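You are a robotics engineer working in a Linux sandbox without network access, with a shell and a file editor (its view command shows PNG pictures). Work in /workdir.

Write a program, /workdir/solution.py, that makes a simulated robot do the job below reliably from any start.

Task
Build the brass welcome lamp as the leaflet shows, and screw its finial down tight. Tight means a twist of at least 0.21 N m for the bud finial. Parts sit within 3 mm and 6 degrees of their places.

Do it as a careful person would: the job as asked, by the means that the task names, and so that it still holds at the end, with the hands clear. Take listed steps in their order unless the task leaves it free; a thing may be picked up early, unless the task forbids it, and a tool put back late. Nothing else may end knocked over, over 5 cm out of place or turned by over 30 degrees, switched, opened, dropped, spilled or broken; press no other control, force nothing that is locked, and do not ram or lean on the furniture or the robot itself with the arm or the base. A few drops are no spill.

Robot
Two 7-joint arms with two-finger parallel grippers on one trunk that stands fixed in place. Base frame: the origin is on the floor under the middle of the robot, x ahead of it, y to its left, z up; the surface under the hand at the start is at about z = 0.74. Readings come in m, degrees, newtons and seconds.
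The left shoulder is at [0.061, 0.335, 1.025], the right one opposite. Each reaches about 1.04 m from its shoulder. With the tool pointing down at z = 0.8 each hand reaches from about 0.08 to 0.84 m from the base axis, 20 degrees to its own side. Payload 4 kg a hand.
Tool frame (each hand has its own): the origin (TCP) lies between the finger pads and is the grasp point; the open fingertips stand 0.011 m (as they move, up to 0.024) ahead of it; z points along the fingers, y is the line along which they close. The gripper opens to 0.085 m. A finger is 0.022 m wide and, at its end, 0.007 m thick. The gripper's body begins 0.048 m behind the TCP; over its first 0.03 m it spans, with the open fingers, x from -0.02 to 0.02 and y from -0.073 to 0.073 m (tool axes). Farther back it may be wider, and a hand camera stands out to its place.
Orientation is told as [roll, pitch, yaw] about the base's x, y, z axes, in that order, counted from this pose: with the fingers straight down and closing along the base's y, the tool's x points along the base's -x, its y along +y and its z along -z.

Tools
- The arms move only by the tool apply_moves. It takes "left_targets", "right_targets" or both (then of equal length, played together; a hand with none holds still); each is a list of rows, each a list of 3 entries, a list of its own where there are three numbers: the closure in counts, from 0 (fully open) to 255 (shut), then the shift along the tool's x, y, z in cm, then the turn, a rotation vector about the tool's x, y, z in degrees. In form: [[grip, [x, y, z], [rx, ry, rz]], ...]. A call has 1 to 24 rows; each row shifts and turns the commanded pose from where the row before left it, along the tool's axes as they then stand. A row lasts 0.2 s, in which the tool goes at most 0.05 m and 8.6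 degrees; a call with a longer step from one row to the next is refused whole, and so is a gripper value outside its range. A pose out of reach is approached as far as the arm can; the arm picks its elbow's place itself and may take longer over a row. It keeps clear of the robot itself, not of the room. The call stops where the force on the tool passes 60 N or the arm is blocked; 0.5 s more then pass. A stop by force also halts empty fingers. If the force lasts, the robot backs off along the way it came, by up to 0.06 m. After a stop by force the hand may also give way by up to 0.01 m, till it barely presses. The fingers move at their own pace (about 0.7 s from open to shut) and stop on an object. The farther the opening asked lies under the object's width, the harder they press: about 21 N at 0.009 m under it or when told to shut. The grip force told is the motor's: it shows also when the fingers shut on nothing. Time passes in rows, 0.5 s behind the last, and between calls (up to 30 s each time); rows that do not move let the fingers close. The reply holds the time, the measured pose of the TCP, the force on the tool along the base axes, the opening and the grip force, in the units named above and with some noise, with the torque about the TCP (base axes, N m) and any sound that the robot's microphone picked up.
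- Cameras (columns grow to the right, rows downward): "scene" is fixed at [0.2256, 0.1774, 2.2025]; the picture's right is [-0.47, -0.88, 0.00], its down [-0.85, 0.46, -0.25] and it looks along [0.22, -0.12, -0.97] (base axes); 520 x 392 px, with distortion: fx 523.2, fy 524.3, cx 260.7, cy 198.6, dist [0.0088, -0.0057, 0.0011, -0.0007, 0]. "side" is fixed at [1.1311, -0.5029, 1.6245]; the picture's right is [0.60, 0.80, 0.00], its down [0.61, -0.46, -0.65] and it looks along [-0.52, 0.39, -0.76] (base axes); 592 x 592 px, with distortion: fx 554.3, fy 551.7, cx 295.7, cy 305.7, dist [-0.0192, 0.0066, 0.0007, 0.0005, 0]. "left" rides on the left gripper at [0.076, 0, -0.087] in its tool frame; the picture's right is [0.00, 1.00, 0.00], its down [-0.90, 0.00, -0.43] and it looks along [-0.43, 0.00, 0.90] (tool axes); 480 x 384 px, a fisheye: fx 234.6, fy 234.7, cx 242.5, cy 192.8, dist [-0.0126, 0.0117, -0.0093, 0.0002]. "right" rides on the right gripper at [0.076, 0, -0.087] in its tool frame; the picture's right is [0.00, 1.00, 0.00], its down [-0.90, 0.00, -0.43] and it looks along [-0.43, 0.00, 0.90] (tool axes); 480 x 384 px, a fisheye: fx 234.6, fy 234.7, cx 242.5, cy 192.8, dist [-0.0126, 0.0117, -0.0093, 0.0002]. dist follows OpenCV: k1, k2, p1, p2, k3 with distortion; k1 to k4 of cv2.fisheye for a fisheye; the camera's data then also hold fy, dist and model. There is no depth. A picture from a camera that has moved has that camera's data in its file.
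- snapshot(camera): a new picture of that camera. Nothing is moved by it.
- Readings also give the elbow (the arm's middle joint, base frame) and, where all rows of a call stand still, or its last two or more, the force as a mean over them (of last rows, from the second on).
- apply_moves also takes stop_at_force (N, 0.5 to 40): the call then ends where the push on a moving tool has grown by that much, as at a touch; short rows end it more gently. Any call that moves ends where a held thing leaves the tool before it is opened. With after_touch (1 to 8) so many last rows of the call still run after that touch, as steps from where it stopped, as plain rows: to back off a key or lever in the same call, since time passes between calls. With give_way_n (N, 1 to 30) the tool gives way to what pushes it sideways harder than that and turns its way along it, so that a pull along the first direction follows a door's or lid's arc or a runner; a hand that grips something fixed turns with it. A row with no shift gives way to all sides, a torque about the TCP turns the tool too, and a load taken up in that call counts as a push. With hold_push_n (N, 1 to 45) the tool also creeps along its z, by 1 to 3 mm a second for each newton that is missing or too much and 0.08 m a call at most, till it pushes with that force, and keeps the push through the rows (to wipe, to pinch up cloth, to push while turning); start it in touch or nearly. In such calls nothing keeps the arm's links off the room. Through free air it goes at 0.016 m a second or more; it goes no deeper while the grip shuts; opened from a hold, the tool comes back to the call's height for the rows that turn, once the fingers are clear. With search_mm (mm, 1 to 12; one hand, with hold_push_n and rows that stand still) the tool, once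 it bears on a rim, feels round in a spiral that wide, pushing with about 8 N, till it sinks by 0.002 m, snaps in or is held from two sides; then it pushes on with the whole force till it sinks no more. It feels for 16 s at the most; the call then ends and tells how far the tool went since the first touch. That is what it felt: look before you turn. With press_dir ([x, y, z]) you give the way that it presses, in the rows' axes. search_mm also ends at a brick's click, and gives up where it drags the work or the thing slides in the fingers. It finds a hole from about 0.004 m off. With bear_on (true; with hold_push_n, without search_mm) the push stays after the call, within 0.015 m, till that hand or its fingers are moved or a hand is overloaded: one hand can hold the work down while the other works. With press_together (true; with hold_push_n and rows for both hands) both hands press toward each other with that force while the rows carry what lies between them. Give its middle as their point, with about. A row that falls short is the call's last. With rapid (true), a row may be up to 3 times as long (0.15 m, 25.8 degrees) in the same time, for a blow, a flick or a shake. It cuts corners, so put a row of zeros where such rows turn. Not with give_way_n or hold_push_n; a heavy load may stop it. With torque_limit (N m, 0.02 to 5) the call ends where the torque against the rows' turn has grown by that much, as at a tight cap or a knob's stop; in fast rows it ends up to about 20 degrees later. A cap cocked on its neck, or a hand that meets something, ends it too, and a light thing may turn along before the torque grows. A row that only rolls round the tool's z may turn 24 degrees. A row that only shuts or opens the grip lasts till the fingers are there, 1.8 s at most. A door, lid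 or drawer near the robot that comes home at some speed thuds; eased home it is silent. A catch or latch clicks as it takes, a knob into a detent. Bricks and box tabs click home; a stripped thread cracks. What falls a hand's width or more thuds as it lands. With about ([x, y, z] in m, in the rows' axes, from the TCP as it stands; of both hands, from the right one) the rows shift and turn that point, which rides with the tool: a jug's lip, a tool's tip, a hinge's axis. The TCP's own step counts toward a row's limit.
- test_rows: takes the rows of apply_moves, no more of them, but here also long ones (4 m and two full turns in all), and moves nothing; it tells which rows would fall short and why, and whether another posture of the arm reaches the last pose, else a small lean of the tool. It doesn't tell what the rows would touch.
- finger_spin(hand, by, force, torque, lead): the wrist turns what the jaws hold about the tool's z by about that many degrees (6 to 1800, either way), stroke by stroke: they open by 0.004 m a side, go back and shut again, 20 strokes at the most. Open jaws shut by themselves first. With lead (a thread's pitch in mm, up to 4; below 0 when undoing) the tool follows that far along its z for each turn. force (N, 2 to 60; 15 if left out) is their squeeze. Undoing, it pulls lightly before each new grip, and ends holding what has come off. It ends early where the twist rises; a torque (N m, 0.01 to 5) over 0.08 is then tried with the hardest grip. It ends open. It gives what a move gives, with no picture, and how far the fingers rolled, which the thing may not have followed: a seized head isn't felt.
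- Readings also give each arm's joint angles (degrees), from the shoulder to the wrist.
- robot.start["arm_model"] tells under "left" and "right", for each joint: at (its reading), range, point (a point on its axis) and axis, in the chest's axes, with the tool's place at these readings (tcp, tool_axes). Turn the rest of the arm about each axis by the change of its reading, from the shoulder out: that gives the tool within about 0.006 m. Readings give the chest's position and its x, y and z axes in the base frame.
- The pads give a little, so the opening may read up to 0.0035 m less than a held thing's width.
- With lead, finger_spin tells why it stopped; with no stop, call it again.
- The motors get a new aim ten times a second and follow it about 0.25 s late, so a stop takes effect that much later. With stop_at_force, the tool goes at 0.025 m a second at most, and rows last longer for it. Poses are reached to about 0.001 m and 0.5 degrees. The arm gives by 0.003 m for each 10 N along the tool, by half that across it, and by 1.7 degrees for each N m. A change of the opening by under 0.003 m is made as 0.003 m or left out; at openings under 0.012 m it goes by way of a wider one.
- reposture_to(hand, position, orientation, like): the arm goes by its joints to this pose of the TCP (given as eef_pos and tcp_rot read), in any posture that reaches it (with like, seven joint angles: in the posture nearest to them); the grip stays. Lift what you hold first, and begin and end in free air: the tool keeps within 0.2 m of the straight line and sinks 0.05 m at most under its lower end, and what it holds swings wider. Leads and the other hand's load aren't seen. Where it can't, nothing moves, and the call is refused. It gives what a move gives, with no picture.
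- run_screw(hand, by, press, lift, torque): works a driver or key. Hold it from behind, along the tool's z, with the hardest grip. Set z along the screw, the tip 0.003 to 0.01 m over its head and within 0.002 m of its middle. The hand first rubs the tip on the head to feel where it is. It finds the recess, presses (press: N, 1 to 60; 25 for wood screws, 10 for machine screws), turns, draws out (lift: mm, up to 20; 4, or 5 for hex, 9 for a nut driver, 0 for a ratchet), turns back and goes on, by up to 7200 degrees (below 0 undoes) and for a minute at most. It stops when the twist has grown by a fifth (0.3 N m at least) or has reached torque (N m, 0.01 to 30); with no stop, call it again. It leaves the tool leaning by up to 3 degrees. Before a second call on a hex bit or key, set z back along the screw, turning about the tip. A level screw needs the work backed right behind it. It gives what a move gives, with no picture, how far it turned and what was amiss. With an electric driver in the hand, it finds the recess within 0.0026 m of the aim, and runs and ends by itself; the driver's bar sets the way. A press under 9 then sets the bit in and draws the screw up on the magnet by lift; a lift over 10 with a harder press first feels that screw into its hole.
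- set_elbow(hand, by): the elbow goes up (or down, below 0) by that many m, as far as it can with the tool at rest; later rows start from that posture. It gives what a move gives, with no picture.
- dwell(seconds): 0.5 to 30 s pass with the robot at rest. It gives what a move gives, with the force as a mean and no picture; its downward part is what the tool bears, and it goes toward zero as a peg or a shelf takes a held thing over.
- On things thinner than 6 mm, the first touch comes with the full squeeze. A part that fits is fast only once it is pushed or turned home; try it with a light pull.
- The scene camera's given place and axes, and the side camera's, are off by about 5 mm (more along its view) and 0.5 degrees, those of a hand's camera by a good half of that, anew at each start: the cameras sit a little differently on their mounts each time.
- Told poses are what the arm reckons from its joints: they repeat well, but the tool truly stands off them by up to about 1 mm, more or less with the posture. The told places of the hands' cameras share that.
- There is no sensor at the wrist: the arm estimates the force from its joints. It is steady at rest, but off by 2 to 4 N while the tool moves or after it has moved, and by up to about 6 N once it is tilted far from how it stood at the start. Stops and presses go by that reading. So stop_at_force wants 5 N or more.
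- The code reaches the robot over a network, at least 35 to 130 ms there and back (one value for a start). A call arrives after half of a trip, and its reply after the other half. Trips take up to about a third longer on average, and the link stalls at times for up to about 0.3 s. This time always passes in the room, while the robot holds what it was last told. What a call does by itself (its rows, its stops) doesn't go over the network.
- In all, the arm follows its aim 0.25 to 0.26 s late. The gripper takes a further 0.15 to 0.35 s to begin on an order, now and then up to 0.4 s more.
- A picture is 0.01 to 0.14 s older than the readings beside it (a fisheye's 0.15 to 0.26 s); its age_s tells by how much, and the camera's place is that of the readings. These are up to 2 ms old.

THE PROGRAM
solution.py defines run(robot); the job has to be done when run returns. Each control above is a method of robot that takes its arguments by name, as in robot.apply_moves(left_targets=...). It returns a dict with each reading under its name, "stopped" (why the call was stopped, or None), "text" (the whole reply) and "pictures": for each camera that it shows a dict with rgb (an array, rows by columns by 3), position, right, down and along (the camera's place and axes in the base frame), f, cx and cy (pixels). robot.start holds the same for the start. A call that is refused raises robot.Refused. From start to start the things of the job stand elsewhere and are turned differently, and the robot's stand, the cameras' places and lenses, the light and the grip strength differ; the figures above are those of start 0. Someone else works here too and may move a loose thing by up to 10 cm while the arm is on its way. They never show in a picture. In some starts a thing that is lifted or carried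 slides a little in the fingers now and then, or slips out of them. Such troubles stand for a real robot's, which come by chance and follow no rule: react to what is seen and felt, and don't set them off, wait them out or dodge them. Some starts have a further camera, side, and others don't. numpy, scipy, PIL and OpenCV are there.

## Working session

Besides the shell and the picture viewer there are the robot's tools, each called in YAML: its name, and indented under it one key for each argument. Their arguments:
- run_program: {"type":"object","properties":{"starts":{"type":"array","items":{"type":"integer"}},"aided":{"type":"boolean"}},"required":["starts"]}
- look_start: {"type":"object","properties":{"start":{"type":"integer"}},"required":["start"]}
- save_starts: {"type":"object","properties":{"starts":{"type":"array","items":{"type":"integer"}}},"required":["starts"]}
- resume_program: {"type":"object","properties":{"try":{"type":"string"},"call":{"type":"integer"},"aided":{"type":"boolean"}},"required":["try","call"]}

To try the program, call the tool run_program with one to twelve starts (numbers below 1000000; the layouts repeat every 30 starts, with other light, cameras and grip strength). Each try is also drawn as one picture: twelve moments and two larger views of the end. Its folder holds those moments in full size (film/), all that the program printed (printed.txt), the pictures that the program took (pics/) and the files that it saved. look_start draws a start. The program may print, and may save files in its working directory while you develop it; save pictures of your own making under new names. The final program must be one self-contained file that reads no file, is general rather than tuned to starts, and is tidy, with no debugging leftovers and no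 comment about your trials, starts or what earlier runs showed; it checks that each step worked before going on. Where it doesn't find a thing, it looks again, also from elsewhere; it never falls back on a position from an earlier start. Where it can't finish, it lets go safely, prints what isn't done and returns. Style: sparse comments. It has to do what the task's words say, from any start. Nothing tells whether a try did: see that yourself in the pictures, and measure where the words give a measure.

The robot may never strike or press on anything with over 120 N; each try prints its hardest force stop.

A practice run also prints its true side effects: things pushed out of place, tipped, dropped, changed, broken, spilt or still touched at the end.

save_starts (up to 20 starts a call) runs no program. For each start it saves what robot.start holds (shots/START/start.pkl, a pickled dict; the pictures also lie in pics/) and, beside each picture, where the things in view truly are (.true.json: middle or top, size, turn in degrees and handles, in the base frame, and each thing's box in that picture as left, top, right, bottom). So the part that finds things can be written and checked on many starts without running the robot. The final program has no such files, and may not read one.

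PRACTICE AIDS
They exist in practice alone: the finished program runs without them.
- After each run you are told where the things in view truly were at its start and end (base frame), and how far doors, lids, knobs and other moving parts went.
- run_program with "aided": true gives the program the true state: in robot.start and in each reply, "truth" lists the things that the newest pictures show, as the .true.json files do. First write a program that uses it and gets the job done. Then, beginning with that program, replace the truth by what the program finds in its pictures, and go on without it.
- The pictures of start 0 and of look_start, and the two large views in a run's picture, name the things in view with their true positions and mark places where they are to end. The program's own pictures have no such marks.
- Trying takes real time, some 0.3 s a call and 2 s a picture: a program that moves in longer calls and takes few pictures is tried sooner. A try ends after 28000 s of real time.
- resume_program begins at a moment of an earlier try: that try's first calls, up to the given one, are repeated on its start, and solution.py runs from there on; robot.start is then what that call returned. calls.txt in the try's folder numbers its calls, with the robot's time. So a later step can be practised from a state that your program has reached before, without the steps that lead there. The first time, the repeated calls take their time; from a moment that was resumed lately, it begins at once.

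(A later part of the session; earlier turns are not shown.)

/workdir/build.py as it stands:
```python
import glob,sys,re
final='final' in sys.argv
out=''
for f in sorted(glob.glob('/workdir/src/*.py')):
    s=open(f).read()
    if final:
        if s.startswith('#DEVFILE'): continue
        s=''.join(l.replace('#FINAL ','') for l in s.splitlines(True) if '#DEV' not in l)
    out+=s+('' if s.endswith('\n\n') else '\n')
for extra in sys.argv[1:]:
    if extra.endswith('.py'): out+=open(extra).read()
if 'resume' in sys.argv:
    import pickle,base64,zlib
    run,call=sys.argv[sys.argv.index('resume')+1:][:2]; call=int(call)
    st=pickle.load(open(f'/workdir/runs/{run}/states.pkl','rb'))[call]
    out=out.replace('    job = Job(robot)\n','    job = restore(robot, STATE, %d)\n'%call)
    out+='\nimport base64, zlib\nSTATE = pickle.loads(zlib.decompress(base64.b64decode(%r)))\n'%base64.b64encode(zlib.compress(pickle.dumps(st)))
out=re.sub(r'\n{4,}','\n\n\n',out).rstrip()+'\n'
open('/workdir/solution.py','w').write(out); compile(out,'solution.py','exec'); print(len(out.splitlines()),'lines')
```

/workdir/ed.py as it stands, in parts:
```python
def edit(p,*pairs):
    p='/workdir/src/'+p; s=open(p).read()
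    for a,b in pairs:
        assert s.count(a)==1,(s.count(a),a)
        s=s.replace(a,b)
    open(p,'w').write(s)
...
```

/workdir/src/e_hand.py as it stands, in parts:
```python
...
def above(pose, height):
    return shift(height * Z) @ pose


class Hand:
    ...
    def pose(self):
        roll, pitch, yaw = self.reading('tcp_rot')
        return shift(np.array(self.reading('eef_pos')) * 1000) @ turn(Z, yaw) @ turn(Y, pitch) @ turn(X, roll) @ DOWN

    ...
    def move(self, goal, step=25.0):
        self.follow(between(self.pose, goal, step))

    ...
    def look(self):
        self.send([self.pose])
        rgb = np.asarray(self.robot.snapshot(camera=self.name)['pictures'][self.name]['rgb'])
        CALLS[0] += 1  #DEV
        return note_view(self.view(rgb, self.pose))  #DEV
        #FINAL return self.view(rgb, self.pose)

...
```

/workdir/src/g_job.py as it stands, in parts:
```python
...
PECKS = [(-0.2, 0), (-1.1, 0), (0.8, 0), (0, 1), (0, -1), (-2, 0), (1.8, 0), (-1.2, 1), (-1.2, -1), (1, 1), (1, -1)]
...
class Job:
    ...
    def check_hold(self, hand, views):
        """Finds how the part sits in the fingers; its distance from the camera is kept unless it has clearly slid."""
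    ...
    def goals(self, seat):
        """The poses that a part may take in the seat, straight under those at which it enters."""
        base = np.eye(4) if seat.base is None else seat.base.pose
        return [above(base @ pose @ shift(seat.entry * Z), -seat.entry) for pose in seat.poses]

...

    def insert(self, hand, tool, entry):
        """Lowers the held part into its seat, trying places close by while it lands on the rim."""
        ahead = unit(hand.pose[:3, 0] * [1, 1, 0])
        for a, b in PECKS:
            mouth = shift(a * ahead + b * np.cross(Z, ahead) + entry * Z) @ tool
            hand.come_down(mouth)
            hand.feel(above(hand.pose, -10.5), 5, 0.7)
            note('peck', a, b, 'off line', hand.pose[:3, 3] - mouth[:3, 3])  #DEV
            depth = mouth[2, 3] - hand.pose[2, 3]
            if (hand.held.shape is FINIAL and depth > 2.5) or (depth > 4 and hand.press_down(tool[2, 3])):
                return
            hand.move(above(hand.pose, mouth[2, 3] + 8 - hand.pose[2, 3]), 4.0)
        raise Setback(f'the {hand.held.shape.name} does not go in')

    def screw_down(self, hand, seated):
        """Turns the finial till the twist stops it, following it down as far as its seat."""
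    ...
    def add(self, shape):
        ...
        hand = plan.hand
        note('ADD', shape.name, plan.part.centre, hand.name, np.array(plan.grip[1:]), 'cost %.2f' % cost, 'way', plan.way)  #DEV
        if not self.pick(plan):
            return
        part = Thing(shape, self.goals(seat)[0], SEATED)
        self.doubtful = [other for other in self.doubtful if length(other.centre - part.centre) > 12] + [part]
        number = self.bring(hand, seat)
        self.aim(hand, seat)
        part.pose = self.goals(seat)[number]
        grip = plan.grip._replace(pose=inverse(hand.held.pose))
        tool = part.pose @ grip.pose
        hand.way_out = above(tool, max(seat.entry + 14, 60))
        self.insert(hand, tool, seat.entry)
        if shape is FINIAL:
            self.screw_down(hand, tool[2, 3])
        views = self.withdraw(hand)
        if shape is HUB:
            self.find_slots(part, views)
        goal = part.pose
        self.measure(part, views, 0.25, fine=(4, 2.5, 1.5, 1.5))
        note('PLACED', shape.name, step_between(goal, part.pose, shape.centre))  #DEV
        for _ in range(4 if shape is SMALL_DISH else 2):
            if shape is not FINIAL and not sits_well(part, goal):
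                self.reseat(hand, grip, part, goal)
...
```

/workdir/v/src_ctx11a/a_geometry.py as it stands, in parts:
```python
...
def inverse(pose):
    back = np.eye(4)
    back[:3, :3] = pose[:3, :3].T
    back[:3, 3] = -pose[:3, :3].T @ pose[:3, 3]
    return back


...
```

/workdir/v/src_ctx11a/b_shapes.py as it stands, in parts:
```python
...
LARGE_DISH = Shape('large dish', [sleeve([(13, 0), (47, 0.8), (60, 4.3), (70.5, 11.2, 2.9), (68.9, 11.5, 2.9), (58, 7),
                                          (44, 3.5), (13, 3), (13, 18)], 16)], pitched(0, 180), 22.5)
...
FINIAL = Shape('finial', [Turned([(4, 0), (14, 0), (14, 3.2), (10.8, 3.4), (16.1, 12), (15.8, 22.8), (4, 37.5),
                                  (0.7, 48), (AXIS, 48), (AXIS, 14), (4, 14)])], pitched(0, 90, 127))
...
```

```bash
cd /workdir && grep -n -E 'STEP|SETBACK|ADD|PLACED|peck|SLID|SET ASIDE|seated' runs/047_start92/log.txt | cut -c1-170 | awk '/STEP ball/{exit} {print}' | tail -70
```

```text
451:seated 5.64419219769502
453:seated 5.544192197694997
455:seated 5.544192197694997
463:peck 1 -1 off line [-0.2 -1.2 -7.8]
467:seated 5.444192197695088
469:seated 5.444192197695088
471:seated 5.344192197695065
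474:SETBACK the large dish does not go in 
475:STEP survey call 411 cpu 139 clock 1063 MB 284
480:SLID large dish 0.23 0.70 [ 3.1 -0.2  3.  -0.3 -0.1 -0.2]
536:STEP large dish call 479 cpu 157 clock 1126 MB 298
537:ADD large dish [648.7 246.3 749.4] left [26.  40.   0.5] cost 0.73 way [0. 0. 1.]
558:SETBACK the left hand lost what it held 
559:STEP survey call 499 cpu 158 clock 1141 MB 298
604:STEP large dish call 556 cpu 174 clock 1189 MB 300
605:ADD large dish [648.6 245.6 749.4] left [26.  40.   0.5] cost 0.82 way [0. 0. 1.]
631:SLID large dish 0.37 0.68 [-0.2  0.  -0.2  3.9  0.2  4.1]
650:peck -0.2 0 off line [-0.5 -0.5 -8.1]
655:seated 4.389088354799696
657:seated 4.389088354799696
659:seated 4.289088354799674
668:peck -1.1 0 off line [-0.3 -0.6 -7.4]
672:seated 4.389088354799696
674:seated 4.389088354799696
676:seated 4.389088354799696
685:peck 0.8 0 off line [-0.3 -0.4 -7.3]
689:seated 4.489088354799833
691:seated 4.389088354799696
693:seated 4.389088354799696
701:peck 0 1 off line [ 0.5 -0.9 -6.9]
705:seated 4.5890883547998556
707:seated 4.689088354799765
709:seated 4.5890883547998556
718:peck 0 -1 off line [-0.5 -0.5 -7.5]
722:seated 4.289088354799674
724:seated 4.189088354799765
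726:seated 4.089088354799742
735:peck -2 0 off line [-0.   0.7 -7.8]
739:seated 4.389088354799696
741:seated 4.489088354799833
743:seated 4.289088354799674
752:peck 1.8 0 off line [-0.1 -1.5 -8. ]
756:seated 4.489088354799833
758:seated 4.489088354799833
760:seated 4.389088354799696
769:peck -1.2 1 off line [-0.4  0.1 -8.6]
773:seated 4.5890883547998556
775:seated 4.5890883547998556
777:seated 4.5890883547998556
785:peck -1.2 -1 off line [-0.2  0.3 -8.4]
789:seated 4.189088354799765
791:seated 4.189088354799765
793:seated 4.089088354799742
801:peck 1 1 off line [ 0.3 -0.9 -6.9]
805:seated 4.289088354799674
807:seated 4.289088354799674
809:seated 4.289088354799674
818:peck 1 -1 off line [-0.9 -0.6 -7.4]
822:seated 4.5890883547998556
824:seated 4.5890883547998556
826:seated 4.5890883547998556
829:SETBACK the large dish does not go in 
830:STEP survey call 730 cpu 176 clock 1445 MB 300
835:SLID large dish 0.20 0.70 [ 2.2 -0.2  2.5  0.5 -0.   1.2]
842:SLID large dish 0.26 0.75 [ 4.2  0.2  4.6  0.4  0.4 -0.3]
893:STEP large dish call 798 cpu 192 clock 1498 MB 308
894:ADD large dish [649.3 246.7 749.4] left [26.  40.   0.5] cost 0.79 way [0. 0. 1.]
935:peck -0.2 0 off line [ 0.   0.1 -7.4]
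939:seated 0.8313842081810208
946:PLACED large dish [ 0.5  0.7  0.3 -0.2 -0.2 -7.6]
```

```bash
cd /workdir && grep -n -B14 -A3 'SETBACK the fingers met' runs/047_start93/log.txt | cut -c1-200
```

```text
811-STEP hub cap call 671 cpu 269 clock 1321 MB 274
812-ADD hub cap [397.5 469.1 746.9] left [63.  73.   0.3] cost 0.59 way [0. 0. 1.]
813- .672 l appl 24  t973 [397.3 468.4 855.9] F [ 0.7 -1.3 -0.4] w19.1 M [-0.05, -0.03, -0.07]   
814- .673 l appl 1  t974 [397.1 468.5 823. ] F [0.9 0.1 0.5] w19.1 M [-0.05, 0.04, 0.2]   
815- .674 l appl 1  t975 [397.  468.5 823.3] F [1.  0.  0.4] w73.1 M [-0.03, 0.07, 0.2]   
816- .675 l appl 2  t976 [392.2 449.4 823. ] F [ 1.2 -0.2  0.1] w73.1 M [-0.05, 0.13, -0.07]   
817- .676 l appl 1  t977 [392.3 449.2 823.1] F [ 1.3 -0.1 -0.3] w73.1 M [-0.05, 0.16, -0.12]   
818- .678 l appl 4  t978 [402.3 488.1 823.8] F [-1.2 -0.1 -2.1] w73.1 M [0.0, -0.41, -0.05]   
819- .679 l appl 1  t979 [402.2 487.9 823.7] F [-1.1 -0.1 -1.9] w73.1 M [-0.01, -0.42, -0.04]   
820-fit 164 grasp hub cap score 0.82 at [399.2 468.1 740. ] moved [ 1.7 -1.   0.1  0.   0.  -0. ] doubt [0.32, 0.22, 0.33]
821-fit 165 confirm hub cap score 0.82 at [399.3 468.1 740. ] moved [ 0.  -0.   0.1  0.   0.  -0. ] doubt [0.32, 0.22, 0.33]
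822- .681 l appl 3  t981 [399.8 467.7 822.6] F [-1.1 -0.3 -0.4] w73.1 M [-0.06, -0.04, -0.23]   
823- .682 l appl 11 {'stop_at_force': 8} t984 [399.8 468.4 770.9] F [-1.1 -1.3  6.1] w73.7 M [0.24, -0.21, 0.1]   
824- .683 l appl 5 {'stop_at_force': 6} t985 [401.  468.4 770.8] F [-0.6 -1.7  3.2] w73.1 M [0.14, -0.09, -0.16]  row 5 (left hand): TOUCH 
825:SETBACK the fingers met something on the way to the hub cap 
826-STEP survey call 683 cpu 270 clock 1330 MB 274
827- .684 l appl 1  t986 [400.9 467.9 771. ] F [ 0.5 -0.6  4.3] w73.7 M [0.06, -0.01, 0.05]   
828- .685 l appl 5  t988 [399.2 468.  821.7] F [-0.6 -0.6 -2.1] w73.1 M [0.07, -0.07, -0.26]   
```

```bash
cd /workdir && grep -n -E 'STEP|SETBACK|ADD|PLACED|SLID|SET ASIDE|RESEAT' runs/047_start92/log.txt | cut -c1-170 | head -24; sed -n '245,300p' runs/047_start92/log.txt | cut -c1-150; echo ...; sed -n '605,660p' runs/047_start92/log.txt | cut -c1-150
```

```text
7:STEP survey call 6 cpu 1 clock 7 MB 180
62:STEP bell sleeve call 60 cpu 89 clock 526 MB 276
89:STEP bell sleeve call 86 cpu 90 clock 548 MB 276
91:SET ASIDE finial [442.9  24.  756. ] to [620.6 407.2] right (32, 46.0, 0.7302479338842974) can_take tilt 90 0
131:STEP bell sleeve call 121 cpu 98 clock 621 MB 276
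133:STEP bell sleeve call 121 cpu 104 clock 646 MB 276
134:ADD bell sleeve [ 515.5 -133.8  757.7] right [29.4 43.4  0.5] cost 0.70 way [0. 0. 1.]
157:SETBACK the bell sleeve has moved 
158:STEP survey call 143 cpu 106 clock 674 MB 276
204:STEP bell sleeve call 201 cpu 130 clock 753 MB 284
206:STEP bell sleeve call 201 cpu 136 clock 761 MB 284
207:ADD bell sleeve [ 580.7 -140.7  757.7] right [29.4 43.4  0.5] cost 0.71 way [0. 0. 1.]
257:PLACED bell sleeve [ 0.1  0.3 -0.3  0.4  0.   0. ]
258:STEP large dish call 245 cpu 138 clock 801 MB 284
259:ADD large dish [629.5 180.4 749.4] left [26.  40.   0.5] cost 0.72 way [0. 0. 1.]
474:SETBACK the large dish does not go in 
475:STEP survey call 411 cpu 139 clock 1063 MB 284
480:SLID large dish 0.23 0.70 [ 3.1 -0.2  3.  -0.3 -0.1 -0.2]
536:STEP large dish call 479 cpu 157 clock 1126 MB 298
537:ADD large dish [648.7 246.3 749.4] left [26.  40.   0.5] cost 0.73 way [0. 0. 1.]
558:SETBACK the left hand lost what it held 
559:STEP survey call 499 cpu 158 clock 1141 MB 298
604:STEP large dish call 556 cpu 174 clock 1189 MB 300
605:ADD large dish [648.6 245.6 749.4] left [26.  40.   0.5] cost 0.82 way [0. 0. 1.]
 .235 r appl 16 {'stop_at_force': 5} t437 [ 581.4   -1.5 1015.2] F [-1.9 -1.6 -2.7] w27.6 M [0.09, -0.31, -0.33]   
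peck -0.2 0 off line [-0.3  0.4 -7. ]
 .236 r appl 24 {'stop_at_force': 9} t442 [581.5  -3.2 895.3] F [-3.5 -3.5 -2.2] w27.6 M [-0.03, -0.31, -0.29]   
 .237 r appl 16 {'stop_at_force': 9} t446 [581.7  -3.  816.6] F [-3.1 -4.4 -0.7] w27.6 M [-0.18, -0.19, -0.24]   
 .238 r appl 8 {'stop_at_force': 6} t448 [581.7  -2.9 814.8] F [-2.3 -1.8 -1.9] w27.6 M [-0.13, -0.22, -0.27]  row 8 (right hand): TOUCH 
seated 0.5506129527707344
 .239 r appl 1  t450 [582.2  -1.6 814.9] F [-0.7 -0.9 -0.4] w43.2 M [0.16, 0.02, -0.21]   
 .240 r appl 5  t451 [582.3  -1.8 854.5] F [-1.1  0.1  0.3] w43.2 M [0.07, -0.11, -0.25]   
 .241 r appl 1  t452 [582.4  -1.8 854.1] F [-1.3 -0.1 -0.1] w43.2 M [0.09, -0.16, -0.31]   
 .243 r appl 16  t456 [ 581.7   -1.7 1036.2] F [-2.8  1.2  0.8] w43.2 M [-0.16, -0.26, -0.47]   
 .244 r appl 1  t456 [ 581.7   -1.6 1035.8] F [-2.7  1.2  1. ] w43.2 M [-0.18, -0.26, -0.47]   
fit 28 add bell sleeve score 0.59 at [581.5   9.4 767.6] moved [ 0.1  0.4 -0.3  0.4  0.   0. ] doubt [0.28, 0.72, 0.58]
PLACED bell sleeve [ 0.1  0.3 -0.3  0.4  0.   0. ]
STEP large dish call 245 cpu 138 clock 801 MB 284
ADD large dish [629.5 180.4 749.4] left [26.  40.   0.5] cost 0.72 way [0. 0. 1.]
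 .246 r appl 17  t461 [ 380.8 -480.1 1111.6] F [ 0.8 -0.8  0.7] w43.2 M [0.22, 0.13, 0.03]   
 .247 r repo 0  t462 [ 380.  -480.  1110.2] F [ 1.3 -1.6  0.4] w43.2 M [0.34, 0.35, -0.12]   
 .248 l appl 16  t466 [630.3 187.4 832.3] F [ 1.1 -0.7 -0.1] w85.2 M [0.52, 0.26, 0.02]   
 .249 l appl 1  t467 [630.4 187.1 832.2] F [ 0.6 -1.1  0.3] w40.0 M [0.56, 0.22, 0.06]   
 .250 l appl 2  t468 [650.2 187.1 832. ] F [-1.2 -1.3  0.8] w40.0 M [0.52, -0.03, 0.21]   
 .251 l appl 1  t469 [650.1 187.3 832.3] F [-1.2 -1.7  0.6] w40.0 M [0.54, -0.02, 0.2]   
 .253 l appl 4  t470 [610.5 186.9 831.9] F [-1.1  0.8  1.4] w40.0 M [0.38, 0.02, 0.1]   
 .254 l appl 1  t471 [610.8 186.9 831.8] F [-0.9  0.6  1.4] w40.0 M [0.4, 0.03, 0.09]   
fit 29 grasp large dish score 0.77 at [630.1 179.2 740.5] moved [ 0.6 -1.1  0.1 -0.   0.   0.2] doubt [0.21, 0.28, 0.26]
fit 30 confirm large dish score 0.77 at [630.2 179.3 740.6] moved [0.  0.  0.1 0.  0.  0. ] doubt [0.21, 0.28, 0.26]
 .256 l appl 2  t472 [629.6 186.7 831.7] F [-0.8  0.2  0.3] w40.0 M [0.23, -0.06, 0.17]   
 .257 l appl 11 {'stop_at_force': 8} t475 [630.4 185.9 779.1] F [-0.2  1.4  1.8] w40.0 M [0.31, 0.01, 0.13]   
 .258 l appl 4 {'stop_at_force': 6} t476 [630.7 186.8 773.6] F [ 0.2 -0.4  0. ] w40.0 M [0.38, 0.08, 0.12]   
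 .259 l appl 1  t477 [630.6 186.7 773.7] F [ 0.2 -0.4  0.2] w40.0 M [0.4, 0.09, 0.12]   
fit 31 confirm large dish score 0.73 at [630.2 179.3 740.7] moved [-0.   0.   0.2  0.   0.  -0. ] doubt [0.18, 0.24, 0.19]
 .261 l appl 1  t478 [629.6 186.2 771.9] F [ 0.6 -0.6 -0.5] w40.0 M [0.34, 0.12, 0.11]   
 .262 l appl 1  t479 [629.7 186.2 772.1] F [ 0.4 -0.4 -0.8] w24.8 M [0.27, -0.04, 0.09]   
 .263 l appl 8  t481 [629.9 186.7 832.1] F [ 0.6 -1.7 -3. ] w24.8 M [0.46, 0.15, -0.08]   
 .264 l appl 1  t482 [629.8 186.7 831.6] F [ 0.5 -1.7 -2.8] w24.8 M [0.47, 0.14, -0.08]   
fit 32 check_hold large dish score 0.70 at [14.6  0.2 28.4] moved [-0.1 -0.2 -0.1 -0.1  0.2 -0. ] doubt [0.22, 0.33, 0.23]
fit 33 check_hold large dish score 0.70 at [14.6  0.2 28.2] moved [-0.1 -0.2 -0.3 -0.   0.2 -0. ] doubt [0.31, 0.34, 0.41]
fit 34 check_hold large dish score 0.70 at [14.6  0.2 28.4] moved [-0. -0. -0.  0. -0.  0.] doubt [0.22, 0.33, 0.23]
 .266 l appl 16  t486 [ 580.3   16.3 1021. ] F [-1.1 -0.6 -0.8] w24.8 M [0.53, -0.09, 0.3]   
 .267 l appl 6  t488 [ 625.3  -31.5 1020.9] F [ 0.2  2.  -2.1] w24.8 M [0.2, 0.2, 0.05]   
 .268 l appl 1  t489 [ 625.1  -31.4 1021.3] F [-0.4  2.3 -1.5] w24.8 M [0.22, 0.17, 0.09]   
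 .270 l appl 8  t491 [ 535.2  -32.1 1021. ] F [ 0.1  0.1 -1.2] w24.8 M [0.53, 0.11, 0.04]   
 .271 l appl 1  t492 [ 535.5  -31.9 1020.5] F [ 0.1  0.3 -1.2] w24.8 M [0.51, 0.08, 0.03]   
 .273 l appl 4  t493 [ 581.   -43.7 1021.2] F [-0.1  1.  -2. ] w24.8 M [0.16, 0.17, 0.08]   
 .274 l appl 1  t494 [ 580.7  -43.7 1021.4] F [-0.1  0.5 -1.5] w24.8 M [0.24, 0.17, 0.09]   
fit 35 aim foot score 0.93 at [581.1   7.9 739.9] moved [-0.4 -1.1  0.   0.   0.  -0. ] doubt [0.62, 0.49, 0.3]
fit 36 aim foot score 0.84 at [581.4   9.3 740. ] moved [-0.   0.4  0.1 -0.  -0.  -0. ] doubt [0.1, 0.21, 0.25]
fit 37 check_hold large dish score 0.66 at [14.5  0.1 28.3] moved [-0.1 -0.1 -0.1  0.1 -0.2  0.1] doubt [0.16, 0.2, 0.18]
fit 38 check_hold large dish score 0.66 at [14.5  0.1 28.2] moved [-0.2 -0.1 -0.2  0.1 -0.2  0.1] doubt [0.18, 0.2, 0.24]
fit 39 check_hold large dish score 0.66 at [14.5  0.1 28.2] moved [-0. -0. -0. -0. -0.  0.] doubt [0.15, 0.2, 0.18]
 .276 l appl 7  t496 [ 581.2   15.7 1015.8] F [-1.  -1.6 -1.2] w24.8 M [0.69, -0.05, 0.02]   
 .277 l appl 1  t497 [ 581.3   16.6 1013.8] F [-0.3 -0.6 -1.9] w24.8 M [0.5, 0.04, 0.01]   
 .278 l appl 1  t498 [ 581.2   15.6 1011. ] F [ 0.1 -0.6 -1.8] w24.8 M [0.49, 0.14, 0.09]   
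 .279 l appl 1  t498 [ 581.4   16.2 1010. ] F [-0.2  0.  -1.8] w24.8 M [0.41, 0.11, 0.14]   
 .280 l appl 16 {'stop_at_force': 5} t502 [581.6  16.1 999.6] F [-1.5  1.1 -0.7] w24.8 M [0.42, -0.05, 0.29]   
peck -0.2 0 off line [ 0.3  0.  -7.4]
 .281 l appl 24 {'stop_at_force': 9} t507 [581.5  14.8 881.1] F [0.3 0.7 1.2] w24.8 M [0.55, 0.1, -0.03]   
...
ADD large dish [648.6 245.6 749.4] left [26.  40.   0.5] cost 0.82 way [0. 0. 1.]
 .557 r appl 14  t1059 [ 380.6 -478.6 1110.3] F [ 2.6  2.3 -1. ] w85.2 M [-0.44, 0.36, -0.07]   
 .558 r repo 0  t1060 [ 380.2 -480.2 1110.3] F [ 1.   0.6 -0.5] w85.2 M [-0.14, 0.27, -0.04]   
 .559 l appl 15  t1063 [650.8 252.9 832. ] F [ 0.8 -2.2  1. ] w85.2 M [0.68, 0.14, 0.09]   
 .560 l appl 1  t1065 [650.9 253.  832.1] F [ 0.3 -2.9  1.9] w40.4 M [0.84, 0.06, 0.1]   
 .561 l appl 2  t1066 [669.5 247.7 832.1] F [-0.8  1.6  0.8] w40.4 M [0.23, -0.04, 0.26]   
 .562 l appl 1  t1066 [669.4 247.8 832.2] F [-0.6  1.6  1.6] w40.4 M [0.31, -0.04, 0.25]   
 .564 l appl 4  t1068 [632.7 258.2 832.2] F [-1.4 -0.4  1.1] w40.4 M [0.44, -0.13, 0.29]   
 .565 l appl 1  t1068 [632.8 258.  831.5] F [-1.5  0.3  0.9] w40.4 M [0.38, -0.15, 0.33]   
fit 50 grasp large dish score 0.77 at [649.6 245.4 740.6] moved [ 0.9 -0.2  0.2 -0.   0.  -0.1] doubt [0.22, 0.28, 0.26]
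fit 51 confirm large dish score 0.77 at [649.6 245.4 740.7] moved [ 0.   0.   0.1 -0.   0.  -0. ] doubt [0.22, 0.28, 0.26]
 .567 l appl 2  t1070 [651.  252.2 832.2] F [-1.1 -1.   2.9] w40.4 M [0.67, -0.11, 0.13]   
 .568 l appl 1  t1070 [652.  252.  832.1] F [-0.4 -1.1  1.2] w40.4 M [0.54, 0.02, 0.09]   
 .569 l appl 11 {'stop_at_force': 8} t1073 [650.8 252.1 778.8] F [1.2 1.  3.4] w40.4 M [0.52, 0.13, 0.03]   
 .570 l appl 4 {'stop_at_force': 6} t1074 [651.1 252.5 773.9] F [ 0.  -0.6  3.6] w40.4 M [0.7, 0.03, 0.04]   
 .571 l appl 1  t1075 [651.2 252.6 774.3] F [ 0.1 -0.7  3.6] w40.4 M [0.71, 0.05, 0.03]   
fit 52 confirm large dish score 0.74 at [649.6 245.5 740.9] moved [ 0.   0.1  0.2  0.   0.  -0. ] doubt [0.18, 0.24, 0.19]
 .573 l appl 1  t1076 [652.  252.4 771.5] F [ 0.1 -1.5  4.1] w40.4 M [0.8, 0.03, 0.0]   
 .574 l appl 1  t1077 [652.2 252.6 772.7] F [-0.2 -1.2  3.7] w40.4 M [0.71, 0.0, 0.01]   
 .575 l appl 1  t1078 [650.8 252.  773. ] F [-0.8 -0.1  2.6] w40.4 M [0.55, -0.04, 0.07]   
 .576 l appl 1  t1078 [651.3 252.8 771.8] F [-0.6 -1.3  2.2] w40.4 M [0.63, -0.06, 0.0]   
 .577 l appl 1  t1080 [651.4 252.6 771.6] F [-0.2 -0.9  1.7] w25.6 M [0.55, 0.01, 0.03]   
 .578 l appl 8  t1082 [651.7 252.5 832.4] F [-0.6 -0.9 -2.7] w24.8 M [0.4, 0.17, 0.12]   
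 .579 l appl 1  t1082 [651.8 252.2 832.1] F [-0.8 -0.8 -2.4] w24.8 M [0.41, 0.15, 0.14]   
fit 53 check_hold large dish score 0.37 at [14.4  0.3 28.5] moved [ 0.3 -0.   0.2 -0.1 -0.1  0.8] doubt [0.26, 0.49, 0.26]
fit 54 check_hold large dish score 0.68 at [14.2  0.3 28.2] moved [ 0.1 -0.  -0.1  3.8  0.1  4.9] doubt [0.3, 0.33, 0.4]
SLID large dish 0.37 0.68 [-0.2  0.  -0.2  3.9  0.2  4.1]
fit 55 check_hold large dish score 0.68 at [14.2  0.2 28.2] moved [-0.  -0.1 -0.   0.1 -0.   0.1] doubt [0.22, 0.32, 0.23]
 .581 l appl 17  t1087 [ 583.    15.5 1020.1] F [-0.9  0.7 -1.8] w24.8 M [0.33, 0.01, 0.26]   
 .582 l appl 6  t1088 [ 620.   -39.2 1019.8] F [-0.6 -0.3 -2.4] w24.8 M [0.37, 0.08, 0.09]   
 .583 l appl 1  t1089 [ 620.   -39.  1020.3] F [-0.6 -0.1 -2.4] w24.8 M [0.36, 0.09, 0.1]   
 .585 l appl 8  t1092 [ 531.4  -25.6 1020.3] F [ 0.  -0.7 -1.9] w24.8 M [0.45, 0.26, 0.06]   
 .586 l appl 1  t1092 [ 531.4  -25.7 1019.6] F [ 0.1 -0.5 -1.9] w24.8 M [0.4, 0.25, 0.07]   
 .588 l appl 4  t1094 [ 574.1  -43.7 1020. ] F [ 0.6  0.  -1.3] w24.8 M [0.45, 0.29, 0.05]   
 .589 l appl 1  t1094 [ 574.2  -43.4 1020.3] F [ 0.5  0.  -1.4] w24.8 M [0.44, 0.28, 0.07]   
fit 56 aim foot score 0.91 at [580.9   8.2 740. ] moved [-0.  -0.8  0.   0.   0.   0. ] doubt [0.61, 0.5, 0.3]
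fit 57 aim foot score 0.79 at [581.5   9.4 740.1] moved [ 0.5  0.5  0.1 -0.  -0.  -0. ] doubt [0.11, 0.21, 0.25]
fit 58 check_hold large dish score 0.67 at [14.2  0.2 28.2] moved [-0.   0.   0.  -0.1 -0.  -0. ] doubt [0.15, 0.2, 0.18]
fit 59 check_hold large dish score 0.67 at [14.1  0.2 28.3] moved [-0.1  0.   0.1 -0.2 -0.  -0. ] doubt [0.19, 0.2, 0.25]
fit 60 check_hold large dish score 0.67 at [14.1  0.2 28.2] moved [-0.  0.  0. -0. -0. -0.] doubt [0.15, 0.2, 0.18]
 .591 l appl 7  t1097 [ 582.4   15.7 1015.2] F [ 0.7  0.4 -1.7] w24.8 M [0.46, 0.22, 0.12]   
 .592 l appl 1  t1097 [ 583.8   16.7 1013.6] F [ 0.7 -0.7 -1.6] w24.8 M [0.57, 0.23, 0.1]   
 .593 l appl 1  t1098 [ 582.3   16.3 1012.1] F [ 0.6 -2.6 -2.5] w24.8 M [0.72, 0.25, 0.12]   
 .594 l appl 1  t1099 [ 582.3   16.6 1009. ] F [ 0.6 -1.9 -1.1] w24.8 M [0.76, 0.25, 0.07]   
 .595 l appl 16 {'stop_at_force': 5} t1103 [582.2  15.9 998.7] F [ 1.2 -1.  -2.4] w24.8 M [0.41, 0.38, -0.01]   
peck -0.2 0 off line [-0.5 -0.5 -8.1]
 .596 l appl 24 {'stop_at_force': 9} t1108 [581.6  16.2 883.2] F [ 3.7 -0.7  0.1] w24.8 M [0.43, 0.12, 0.08]   
 .597 l appl 9 {'stop_at_force': 9} t1110 [581.7  16.2 840. ] F [ 4.4 -0.5  0.4] w24.8 M [0.51, 0.15, 0.15]   
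 .598 l appl 1 {'stop_at_force': 9} t1111 [581.8  16.  838.3] F [ 4.4 -0.4  1.3] w24.8 M [0.42, 0.21, 0.16]   
 .599 l appl 11 {'stop_at_force': 6} t1113 [581.8  15.8 838.2] F [ 3.5 -0.1 -0.3] w24.8 M [0.39, 0.24, 0.13]  row 7 (left hand): TOUCH 
seated 4.389088354799696
 .600 l appl 11 {'stop_at_force': 9} t1116 [581.8  15.9 838.2] F [ 2.9  0.  -0.7] w24.8 M [0.35, 0.2, 0.16]  row 10 (left hand): TOUCH 
seated 4.389088354799696
 .601 l appl 11 {'stop_at_force': 12} t1118 [581.7  16.  838.1] F [ 2.1  1.7 10. ] w24.8 M [0.39, 0.33, 0.14]   
seated 4.289088354799674
 .602 l appl 24  t1124 [581.9  16.2 925.1] F [-1.  -0.1 -3.6] w24.8 M [0.14, 0.03, 0.13]   
```

```bash
cd /workdir && grep -n -A22 'ADD hub cap' runs/047_start93/log.txt | tail -23 | cut -c1-170; sed -n 40,75p src/f_plan.py; grep -n -A3 '^CAP' src/b_shapes.py
```

```text
885:ADD hub cap [419.6 522.1 746.9] left [63.  73.   0.3] cost 0.59 way [0. 0. 1.]
886- .740 r appl 14  t1086 [ 379.3 -480.3 1110.6] F [ 1.6 -0.3  0. ] w85.3 M [0.08, 0.04, -0.22]   
887- .741 r repo 0  t1087 [ 379.7 -480.3 1110.4] F [ 1.7 -0.3  0. ] w85.3 M [0.08, 0.02, -0.23]   
888- .742 l appl 10  t1090 [420.8 521.7 821.8] F [ 0.  -0.3 -0.8] w85.3 M [-0.03, -0.11, -0.07]   
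889- .743 l appl 1  t1091 [421.  521.5 823. ] F [ 0.   0.4 -0.2] w73.1 M [-0.16, -0.03, 0.04]   
890- .744 l appl 2  t1092 [411.  504.1 822.7] F [ 0.1 -1.  -0.3] w73.1 M [0.13, -0.05, -0.09]   
891- .745 l appl 1  t1093 [411.3 504.3 822.6] F [ 0.2 -0.8 -0.6] w73.1 M [0.11, -0.02, -0.07]   
892- .747 l appl 4  t1094 [430.6 538.9 822.9] F [-0.3 -2.4 -1.2] w73.1 M [0.17, -0.27, -0.23]   
893- .748 l appl 1  t1095 [430.3 538.8 822.9] F [-0.1 -2.8 -1.4] w73.1 M [0.21, -0.21, -0.27]   
894-fit 166 grasp hub cap score 0.83 at [419.5 523.3 740. ] moved [-0.   1.2  0.1  0.   0.   0. ] doubt [0.31, 0.26, 0.33]
895-fit 167 confirm hub cap score 0.84 at [419.6 523.3 740.1] moved [ 0.  -0.   0.1  0.   0.   0. ] doubt [0.31, 0.26, 0.33]
896- .750 l appl 2  t1097 [420.7 522.7 822.7] F [0.  0.2 0.1] w73.1 M [0.08, -0.1, -0.1]   
897- .751 l appl 1  t1097 [420.9 522.9 823. ] F [ 1.4 -0.4 -0.6] w73.1 M [0.05, 0.21, -0.07]   
898- .752 l appl 11 {'stop_at_force': 8} t1100 [420.2 523.2 769.8] F [ 0.3 -1.3  0.2] w73.1 M [0.1, 0.04, 0.02]   
899- .753 l appl 4 {'stop_at_force': 6} t1102 [420.1 522.2 764.8] F [ 1.6 -0.4 -0.1] w73.1 M [-0.1, 0.06, 0.16]   
900- .754 l appl 1  t1102 [420.  522.7 765.1] F [ 1.6 -0.5 -0.1] w73.1 M [-0.09, 0.06, 0.16]   
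901-fit 168 confirm hub cap score 0.79 at [419.7 523.2 740.3] moved [ 0.1 -0.1  0.3  0.   0.   0. ] doubt [0.28, 0.22, 0.24]
902- .756 l appl 1  t1104 [419.9 522.5 762.7] F [ 0.9 -0.9 -0.5] w73.1 M [0.09, 0.02, 0.14]   
903- .757 l appl 1  t1104 [420.7 523.4 763.2] F [-0.1 -0.3  0.3] w73.1 M [-0.04, -0.2, 0.01]   
904- .758 l appl 1  t1106 [420.9 523.1 763.2] F [-0.2 -1.7 -0.6] w63.5 M [0.27, 0.01, -0.09]   
905- .759 l appl 8  t1108 [421.5 522.5 823.7] F [ 0.  -1.6 -4.1] w63.5 M [0.11, -0.14, -0.26]   
906- .760 l appl 1  t1109 [421.5 522.5 823.2] F [-0.1 -1.5 -4.2] w63.5 M [0.1, -0.14, -0.25]   
907-fit 169 check_hold hub cap score 0.78 at [11.2  0.2 20. ] moved [ 0.  -0.3  0.  -0.1 -0.3  0.1] doubt [0.19, 0.32, 0.23]
        grips += pinches(80, (0, (along.min() + along.max()) / 2, 0), 2.6, (0,), frame=frame, cost=0.5 + abs(yaw) / 20)
    return grips


def endwise(shape):
    """Grips on the two ends of a round part that lies on its side."""
    frame = shift(shape.centre[2] * Z) @ turn(X, 90)
    return either_way(pinches(shape.high[2], 0 * Z, 4, (0,), spare=10, frame=frame, cost=1.0))


def edgewise(width, x, z, depth, pitches, yaw=0, **options):
    """Grips that close in the plane of an arm that lies on either side."""
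    frames = (shift(x, 0, z) @ turn(X, side * 90) @ turn(Z, side * yaw) for side in (1, -1))
    return [grip for frame in frames for grip in pinches(width, 0 * Z, depth, pitches, frame=frame, **options)]


GRIPS = {
    FOOT: all_round(pinches(8, 62 * Z, 12, (-40, -48), spare=28)),
    BELL: all_round(pinches(29.4, 33 * Z, 7)),
    LARGE_DISH: all_round(pinches(26, 9 * Z, 2.5, corner=1)),
    BALL: all_round(pinches(38, 20 * Z, 8)),
    HUB: all_round(pinches(78, 6 * Z, 2.5, corner=1)),
    CAP: all_round(pinches(63, 4.5 * Z, 2.5, corner=1, spare=10)),
    SPOOL: all_round(pinches(28, 43.6 * Z, 7)),
    SMALL_DISH: all_round(pinches(26, 11 * Z, 2.5, corner=1, spare=10)),
    FINIAL: all_round(pinches(32, 17.5 * Z, 7, (0,))),
    CUP: all_round(pinches(38, 21 * Z, 6)),
    ARM: either_way(pinches(ARM_WIDTH, (16, 0, 20), 3, (0, 16, 30), spare=13),
                    pinches(ARM_WIDTH, (25, 0, 27), 7, (-16, 0, 16, 30, 44), spare=13, cost=0.4)),
}
SPARE_GRIPS = {
    BELL: all_round(pinches(45, 5 * Z, 5, ANY_PITCH, cost=0.3), pinches(29.4, 33 * Z, 4, (60, -60, 75, -75)),
                    endwise(BELL)),
    BALL: all_round(pinches(38, 20 * Z, 8, ANY_PITCH, cost=0.3), endwise(BALL)),
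    HUB: all_round(*(pinches(78, 10 * Z, 2.5, ANY_PITCH, corner, cost=0.3) for corner in (1, -1))),
    CAP: all_round(*(pinches(63, 4 * Z, 2.5, ANY_PITCH, corner, cost=0.3) for corner in (1, -1))),
156:CAP = Shape('hub cap', [sleeve([(31.3, 0), (31.5, 7.6), (17.5, 10.8), (13.8, 14)])], pitched(0, 90, 180))
157-SPOOL = Shape('spool sleeve', [sleeve([(14, 0), (14, 4), (9, 7.2), (9, 19.4), (11.7, 21), (11.7, 24.6), (9, 26.2),
158-                                       (9, 38.4), (14, 41.6), (14, 45.6)])], pitched(0, 90))
159-SMALL_DISH = Shape('small dish', [sleeve([(13, 0), (31, 1.5), (40.5, 7), (44.3, 14.6, 2.1), (43, 14.8, 2.1), (38, 9),
```

```bash
cd /workdir && python3 - <<'EOF'
from ed import *
edit('g_job.py',('''    def insert(self, hand, tool, entry):
''','''    def insert(self, hand, goal, entry):
'''),('''        for a, b in PECKS:
            mouth =''','''        for a, b in PECKS:
            tool = goal @ inverse(hand.held.pose)
            mouth ='''),('''            hand.move(above(hand.pose, mouth[2, 3] + 8 - hand.pose[2, 3]), 4.0)
''','''            hand.move(above(hand.pose, mouth[2, 3] + 8 - hand.pose[2, 3]), 4.0)
            self.check_hold(hand, [hand.look()])
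'''),('''        part.pose = self.goals(seat)[number]
        grip = plan.grip._replace(pose=inverse(hand.held.pose))
        tool = part.pose @ grip.pose
        hand.way_out = above(tool, max(seat.entry + 14, 60))
        self.insert(hand, tool, seat.entry)
        if shape is FINIAL:
            self.screw_down(hand, tool[2, 3])
''','''        part.pose = self.goals(seat)[number]
        grip = plan.grip._replace(pose=inverse(hand.held.pose))
        hand.way_out = above(part.pose @ grip.pose, max(seat.entry + 14, 60))
        self.insert(hand, part.pose, seat.entry)
        if shape is FINIAL:
            self.screw_down(hand, (part.pose @ inverse(hand.held.pose))[2, 3])
'''))
EOF
cat > x_dish.py <<'EOF'

def build(self):
    self.add(LARGE_DISH)
Job.build = build
Job.retire = lambda self: None
EOF
python3 build.py x_dish.py resume 047_start92 245; grep -c 'peck -1.1' runs/04[07]_start*/log.txt | grep -v ':0'
```

```text
2257 lines
runs/040_start65/log.txt:2
runs/040_start66/log.txt:2
runs/040_start67/log.txt:3
runs/040_start68/log.txt:1
runs/040_start69/log.txt:3
runs/040_start70/log.txt:4
runs/040_start71/log.txt:3
runs/040_start72/log.txt:2
runs/040_start74/log.txt:2
runs/040_start75/log.txt:2
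runs/047_start88/log.txt:5
runs/047_start89/log.txt:5
runs/047_start90/log.txt:2
runs/047_start91/log.txt:2
runs/047_start92/log.txt:2
runs/047_start93/log.txt:1
runs/047_start94/log.txt:3
runs/047_start95/log.txt:4
runs/047_start96/log.txt:1
runs/047_start97/log.txt:1
runs/047_start98/log.txt:1
runs/047_start99/log.txt:4
```

resume_program:
  try: "047_start92"
  call: 245

```text
start 92: the program ran to its end; ended at 559 s after 65 calls; force stops 0; side effects: none; picture: runs/051_start92/film.png
truly, at the start (base frame, m): lamp foot middle [0.653, 0.005, 0.858], turned 69.0 degrees; bell sleeve middle [0.516, -0.134, 0.758], turned -76.0 degrees; large drip dish middle [0.63, 0.18, 0.749], turned -90.0 degrees; ball sleeve middle [0.444, 0.129, 0.76], turned -154.0 degrees; arm hub middle [0.522, 0.312, 0.752], turned -95.0 degrees; lamp arm middle [0.475, -0.223, 0.763], turned 104.0 degrees; oil cup middle [0.764, -0.268, 0.753], turned -135.0 degrees; lamp arm middle [0.426, -0.129, 0.75], turned -28.0 degrees; oil cup middle [0.6, -0.437, 0.753], turned -43.0 degrees; lamp arm middle [0.435, -0.462, 0.748], turned 6.0 degrees; oil cup middle [0.801, -0.34, 0.753], turned 80.0 degrees; lamp arm middle [0.383, -0.278, 0.75], turned -96.0 degrees; oil cup middle [0.489, -0.053, 0.753], turned -132.0 degrees; lamp arm middle [0.565, -0.518, 0.75], turned 168.0 degrees; oil cup middle [0.695, -0.149, 0.753], turned 6.0 degrees; lamp arm middle [0.617, -0.354, 0.75], turned 117.0 degrees
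truly, at the end (base frame, m): lamp foot middle [0.581, 0.009, 0.858], turned 66.0 degrees; bell sleeve middle [0.581, 0.01, 0.785], turned -93.0 degrees; large drip dish middle [0.581, 0.009, 0.812], turned -90.0 degrees; ball sleeve middle [0.444, 0.129, 0.76], turned -154.0 degrees; arm hub middle [0.522, 0.312, 0.752], turned -95.0 degrees; lamp arm middle [0.475, -0.223, 0.763], turned 104.0 degrees; oil cup middle [0.764, -0.268, 0.753], turned -135.0 degrees; lamp arm middle [0.426, -0.129, 0.75], turned -28.0 degrees; oil cup middle [0.6, -0.437, 0.753], turned -43.0 degrees; lamp arm middle [0.435, -0.462, 0.748], turned 6.0 degrees; oil cup middle [0.801, -0.34, 0.753], turned 80.0 degrees; lamp arm middle [0.383, -0.278, 0.75], turned -96.0 degrees; oil cup middle [0.489, -0.053, 0.753], turned -132.0 degrees; lamp arm middle [0.565, -0.518, 0.75], turned 168.0 degrees; oil cup middle [0.695, -0.149, 0.753], turned 6.0 degrees; lamp arm middle [0.617, -0.354, 0.75], turned 117.0 degrees
Not done: ball sleeve: 1 not on the lamp; hub: 1 not on the lamp; arm: 6 not on the lamp; hub cap: 1 not on the lamp; spool sleeve: 1 not on the lamp; small dish: 1 not on the lamp; finial: 1 not on the lamp; oil cup: 6 not on the lamp; finial: not tight
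```

```bash
cd /workdir && grep -v '^ \.' runs/051_start92/log.txt | tail -32 | cut -c1-170
```

```text
RESUMED taken
ADD large dish [629.5 180.4 749.4] left [26.  40.   0.5] cost 0.72 way [0. 0. 1.]
fit 0 grasp large dish score 0.78 at [630.2 179.1 740.5] moved [ 0.7 -1.2  0.1  0.  -0.   0.2] doubt [0.21, 0.28, 0.26]
fit 1 confirm large dish score 0.78 at [630.2 179.2 740.6] moved [ 0.   0.   0.1  0.  -0.   0. ] doubt [0.21, 0.28, 0.26]
fit 2 confirm large dish score 0.73 at [630.2 179.2 740.7] moved [-0.   0.   0.2  0.1 -0.  -0. ] doubt [0.18, 0.24, 0.19]
fit 3 check_hold large dish score 0.68 at [14.1  0.2 28.3] moved [-0.2 -0.1 -0.2 -0.   0.2 -0.1] doubt [0.23, 0.35, 0.23]
fit 4 check_hold large dish score 0.68 at [14.1  0.2 28. ] moved [-0.2 -0.1 -0.5  0.   0.1 -0. ] doubt [0.32, 0.35, 0.41]
fit 5 check_hold large dish score 0.68 at [14.1  0.2 28.3] moved [-0.1 -0.  -0.1  0.  -0.1  0. ] doubt [0.22, 0.35, 0.23]
fit 6 aim foot score 0.92 at [581.2   8.3 739.9] moved [-0.2 -0.6  0.   0.  -0.   0. ] doubt [0.63, 0.5, 0.3]
fit 7 aim foot score 0.84 at [581.3   9.3 740. ] moved [-0.1  0.3  0.1 -0.  -0.  -0. ] doubt [0.1, 0.21, 0.24]
fit 8 check_hold large dish score 0.67 at [14.   0.1 28.2] moved [-0.1 -0.  -0.1  0.1 -0.1  0. ] doubt [0.15, 0.2, 0.18]
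fit 9 check_hold large dish score 0.67 at [14.   0.1 28. ] moved [-0.  -0.  -0.3  0.1 -0.1  0. ] doubt [0.18, 0.2, 0.24]
fit 10 check_hold large dish score 0.67 at [14.   0.1 28.1] moved [ 0.   0.  -0.1  0.  -0.  -0. ] doubt [0.15, 0.2, 0.18]
peck -0.2 0 off line [-1.  -0.3 -8. ]
seated 5.975647799927856
seated 5.975647799927856
seated 5.975647799927856
fit 11 check_hold large dish score 0.20 at [14.   0.3 28.1] moved [ 0.   0.2 -0.   0.1  0.1  0.3] doubt [0.36, 0.56, 0.3]
fit 12 check_hold large dish score 0.69 at [17.3  0.1 31.6] moved [ 3.4 -0.1  3.5 -0.2  0.2 -0.3] doubt [0.3, 0.31, 0.42]
SLID large dish 0.20 0.69 [ 3.3 -0.2  3.5 -0.3  0.1 -0.6]
fit 13 check_hold large dish score 0.69 at [17.3  0.1 31.6] moved [-0. -0. -0.  0. -0. -0.] doubt [0.22, 0.3, 0.23]
peck -1.1 0 off line [-0.1 -0.5 -7.9]
seated 1.1674826409109755
fit 14 add large dish score 0.79 at [580.8   8.3 803.4] moved [-0.6 -0.9  0.4  0.1  0.1 -0.1] doubt [0.23, 0.36, 0.37]
PLACED large dish [-0.5 -1.   0.4  0.1  0.1 -0.1]
```

```bash
cd /workdir && cp -r src v/src_ctx12a && python3 build.py
```

```text
2248 lines
```

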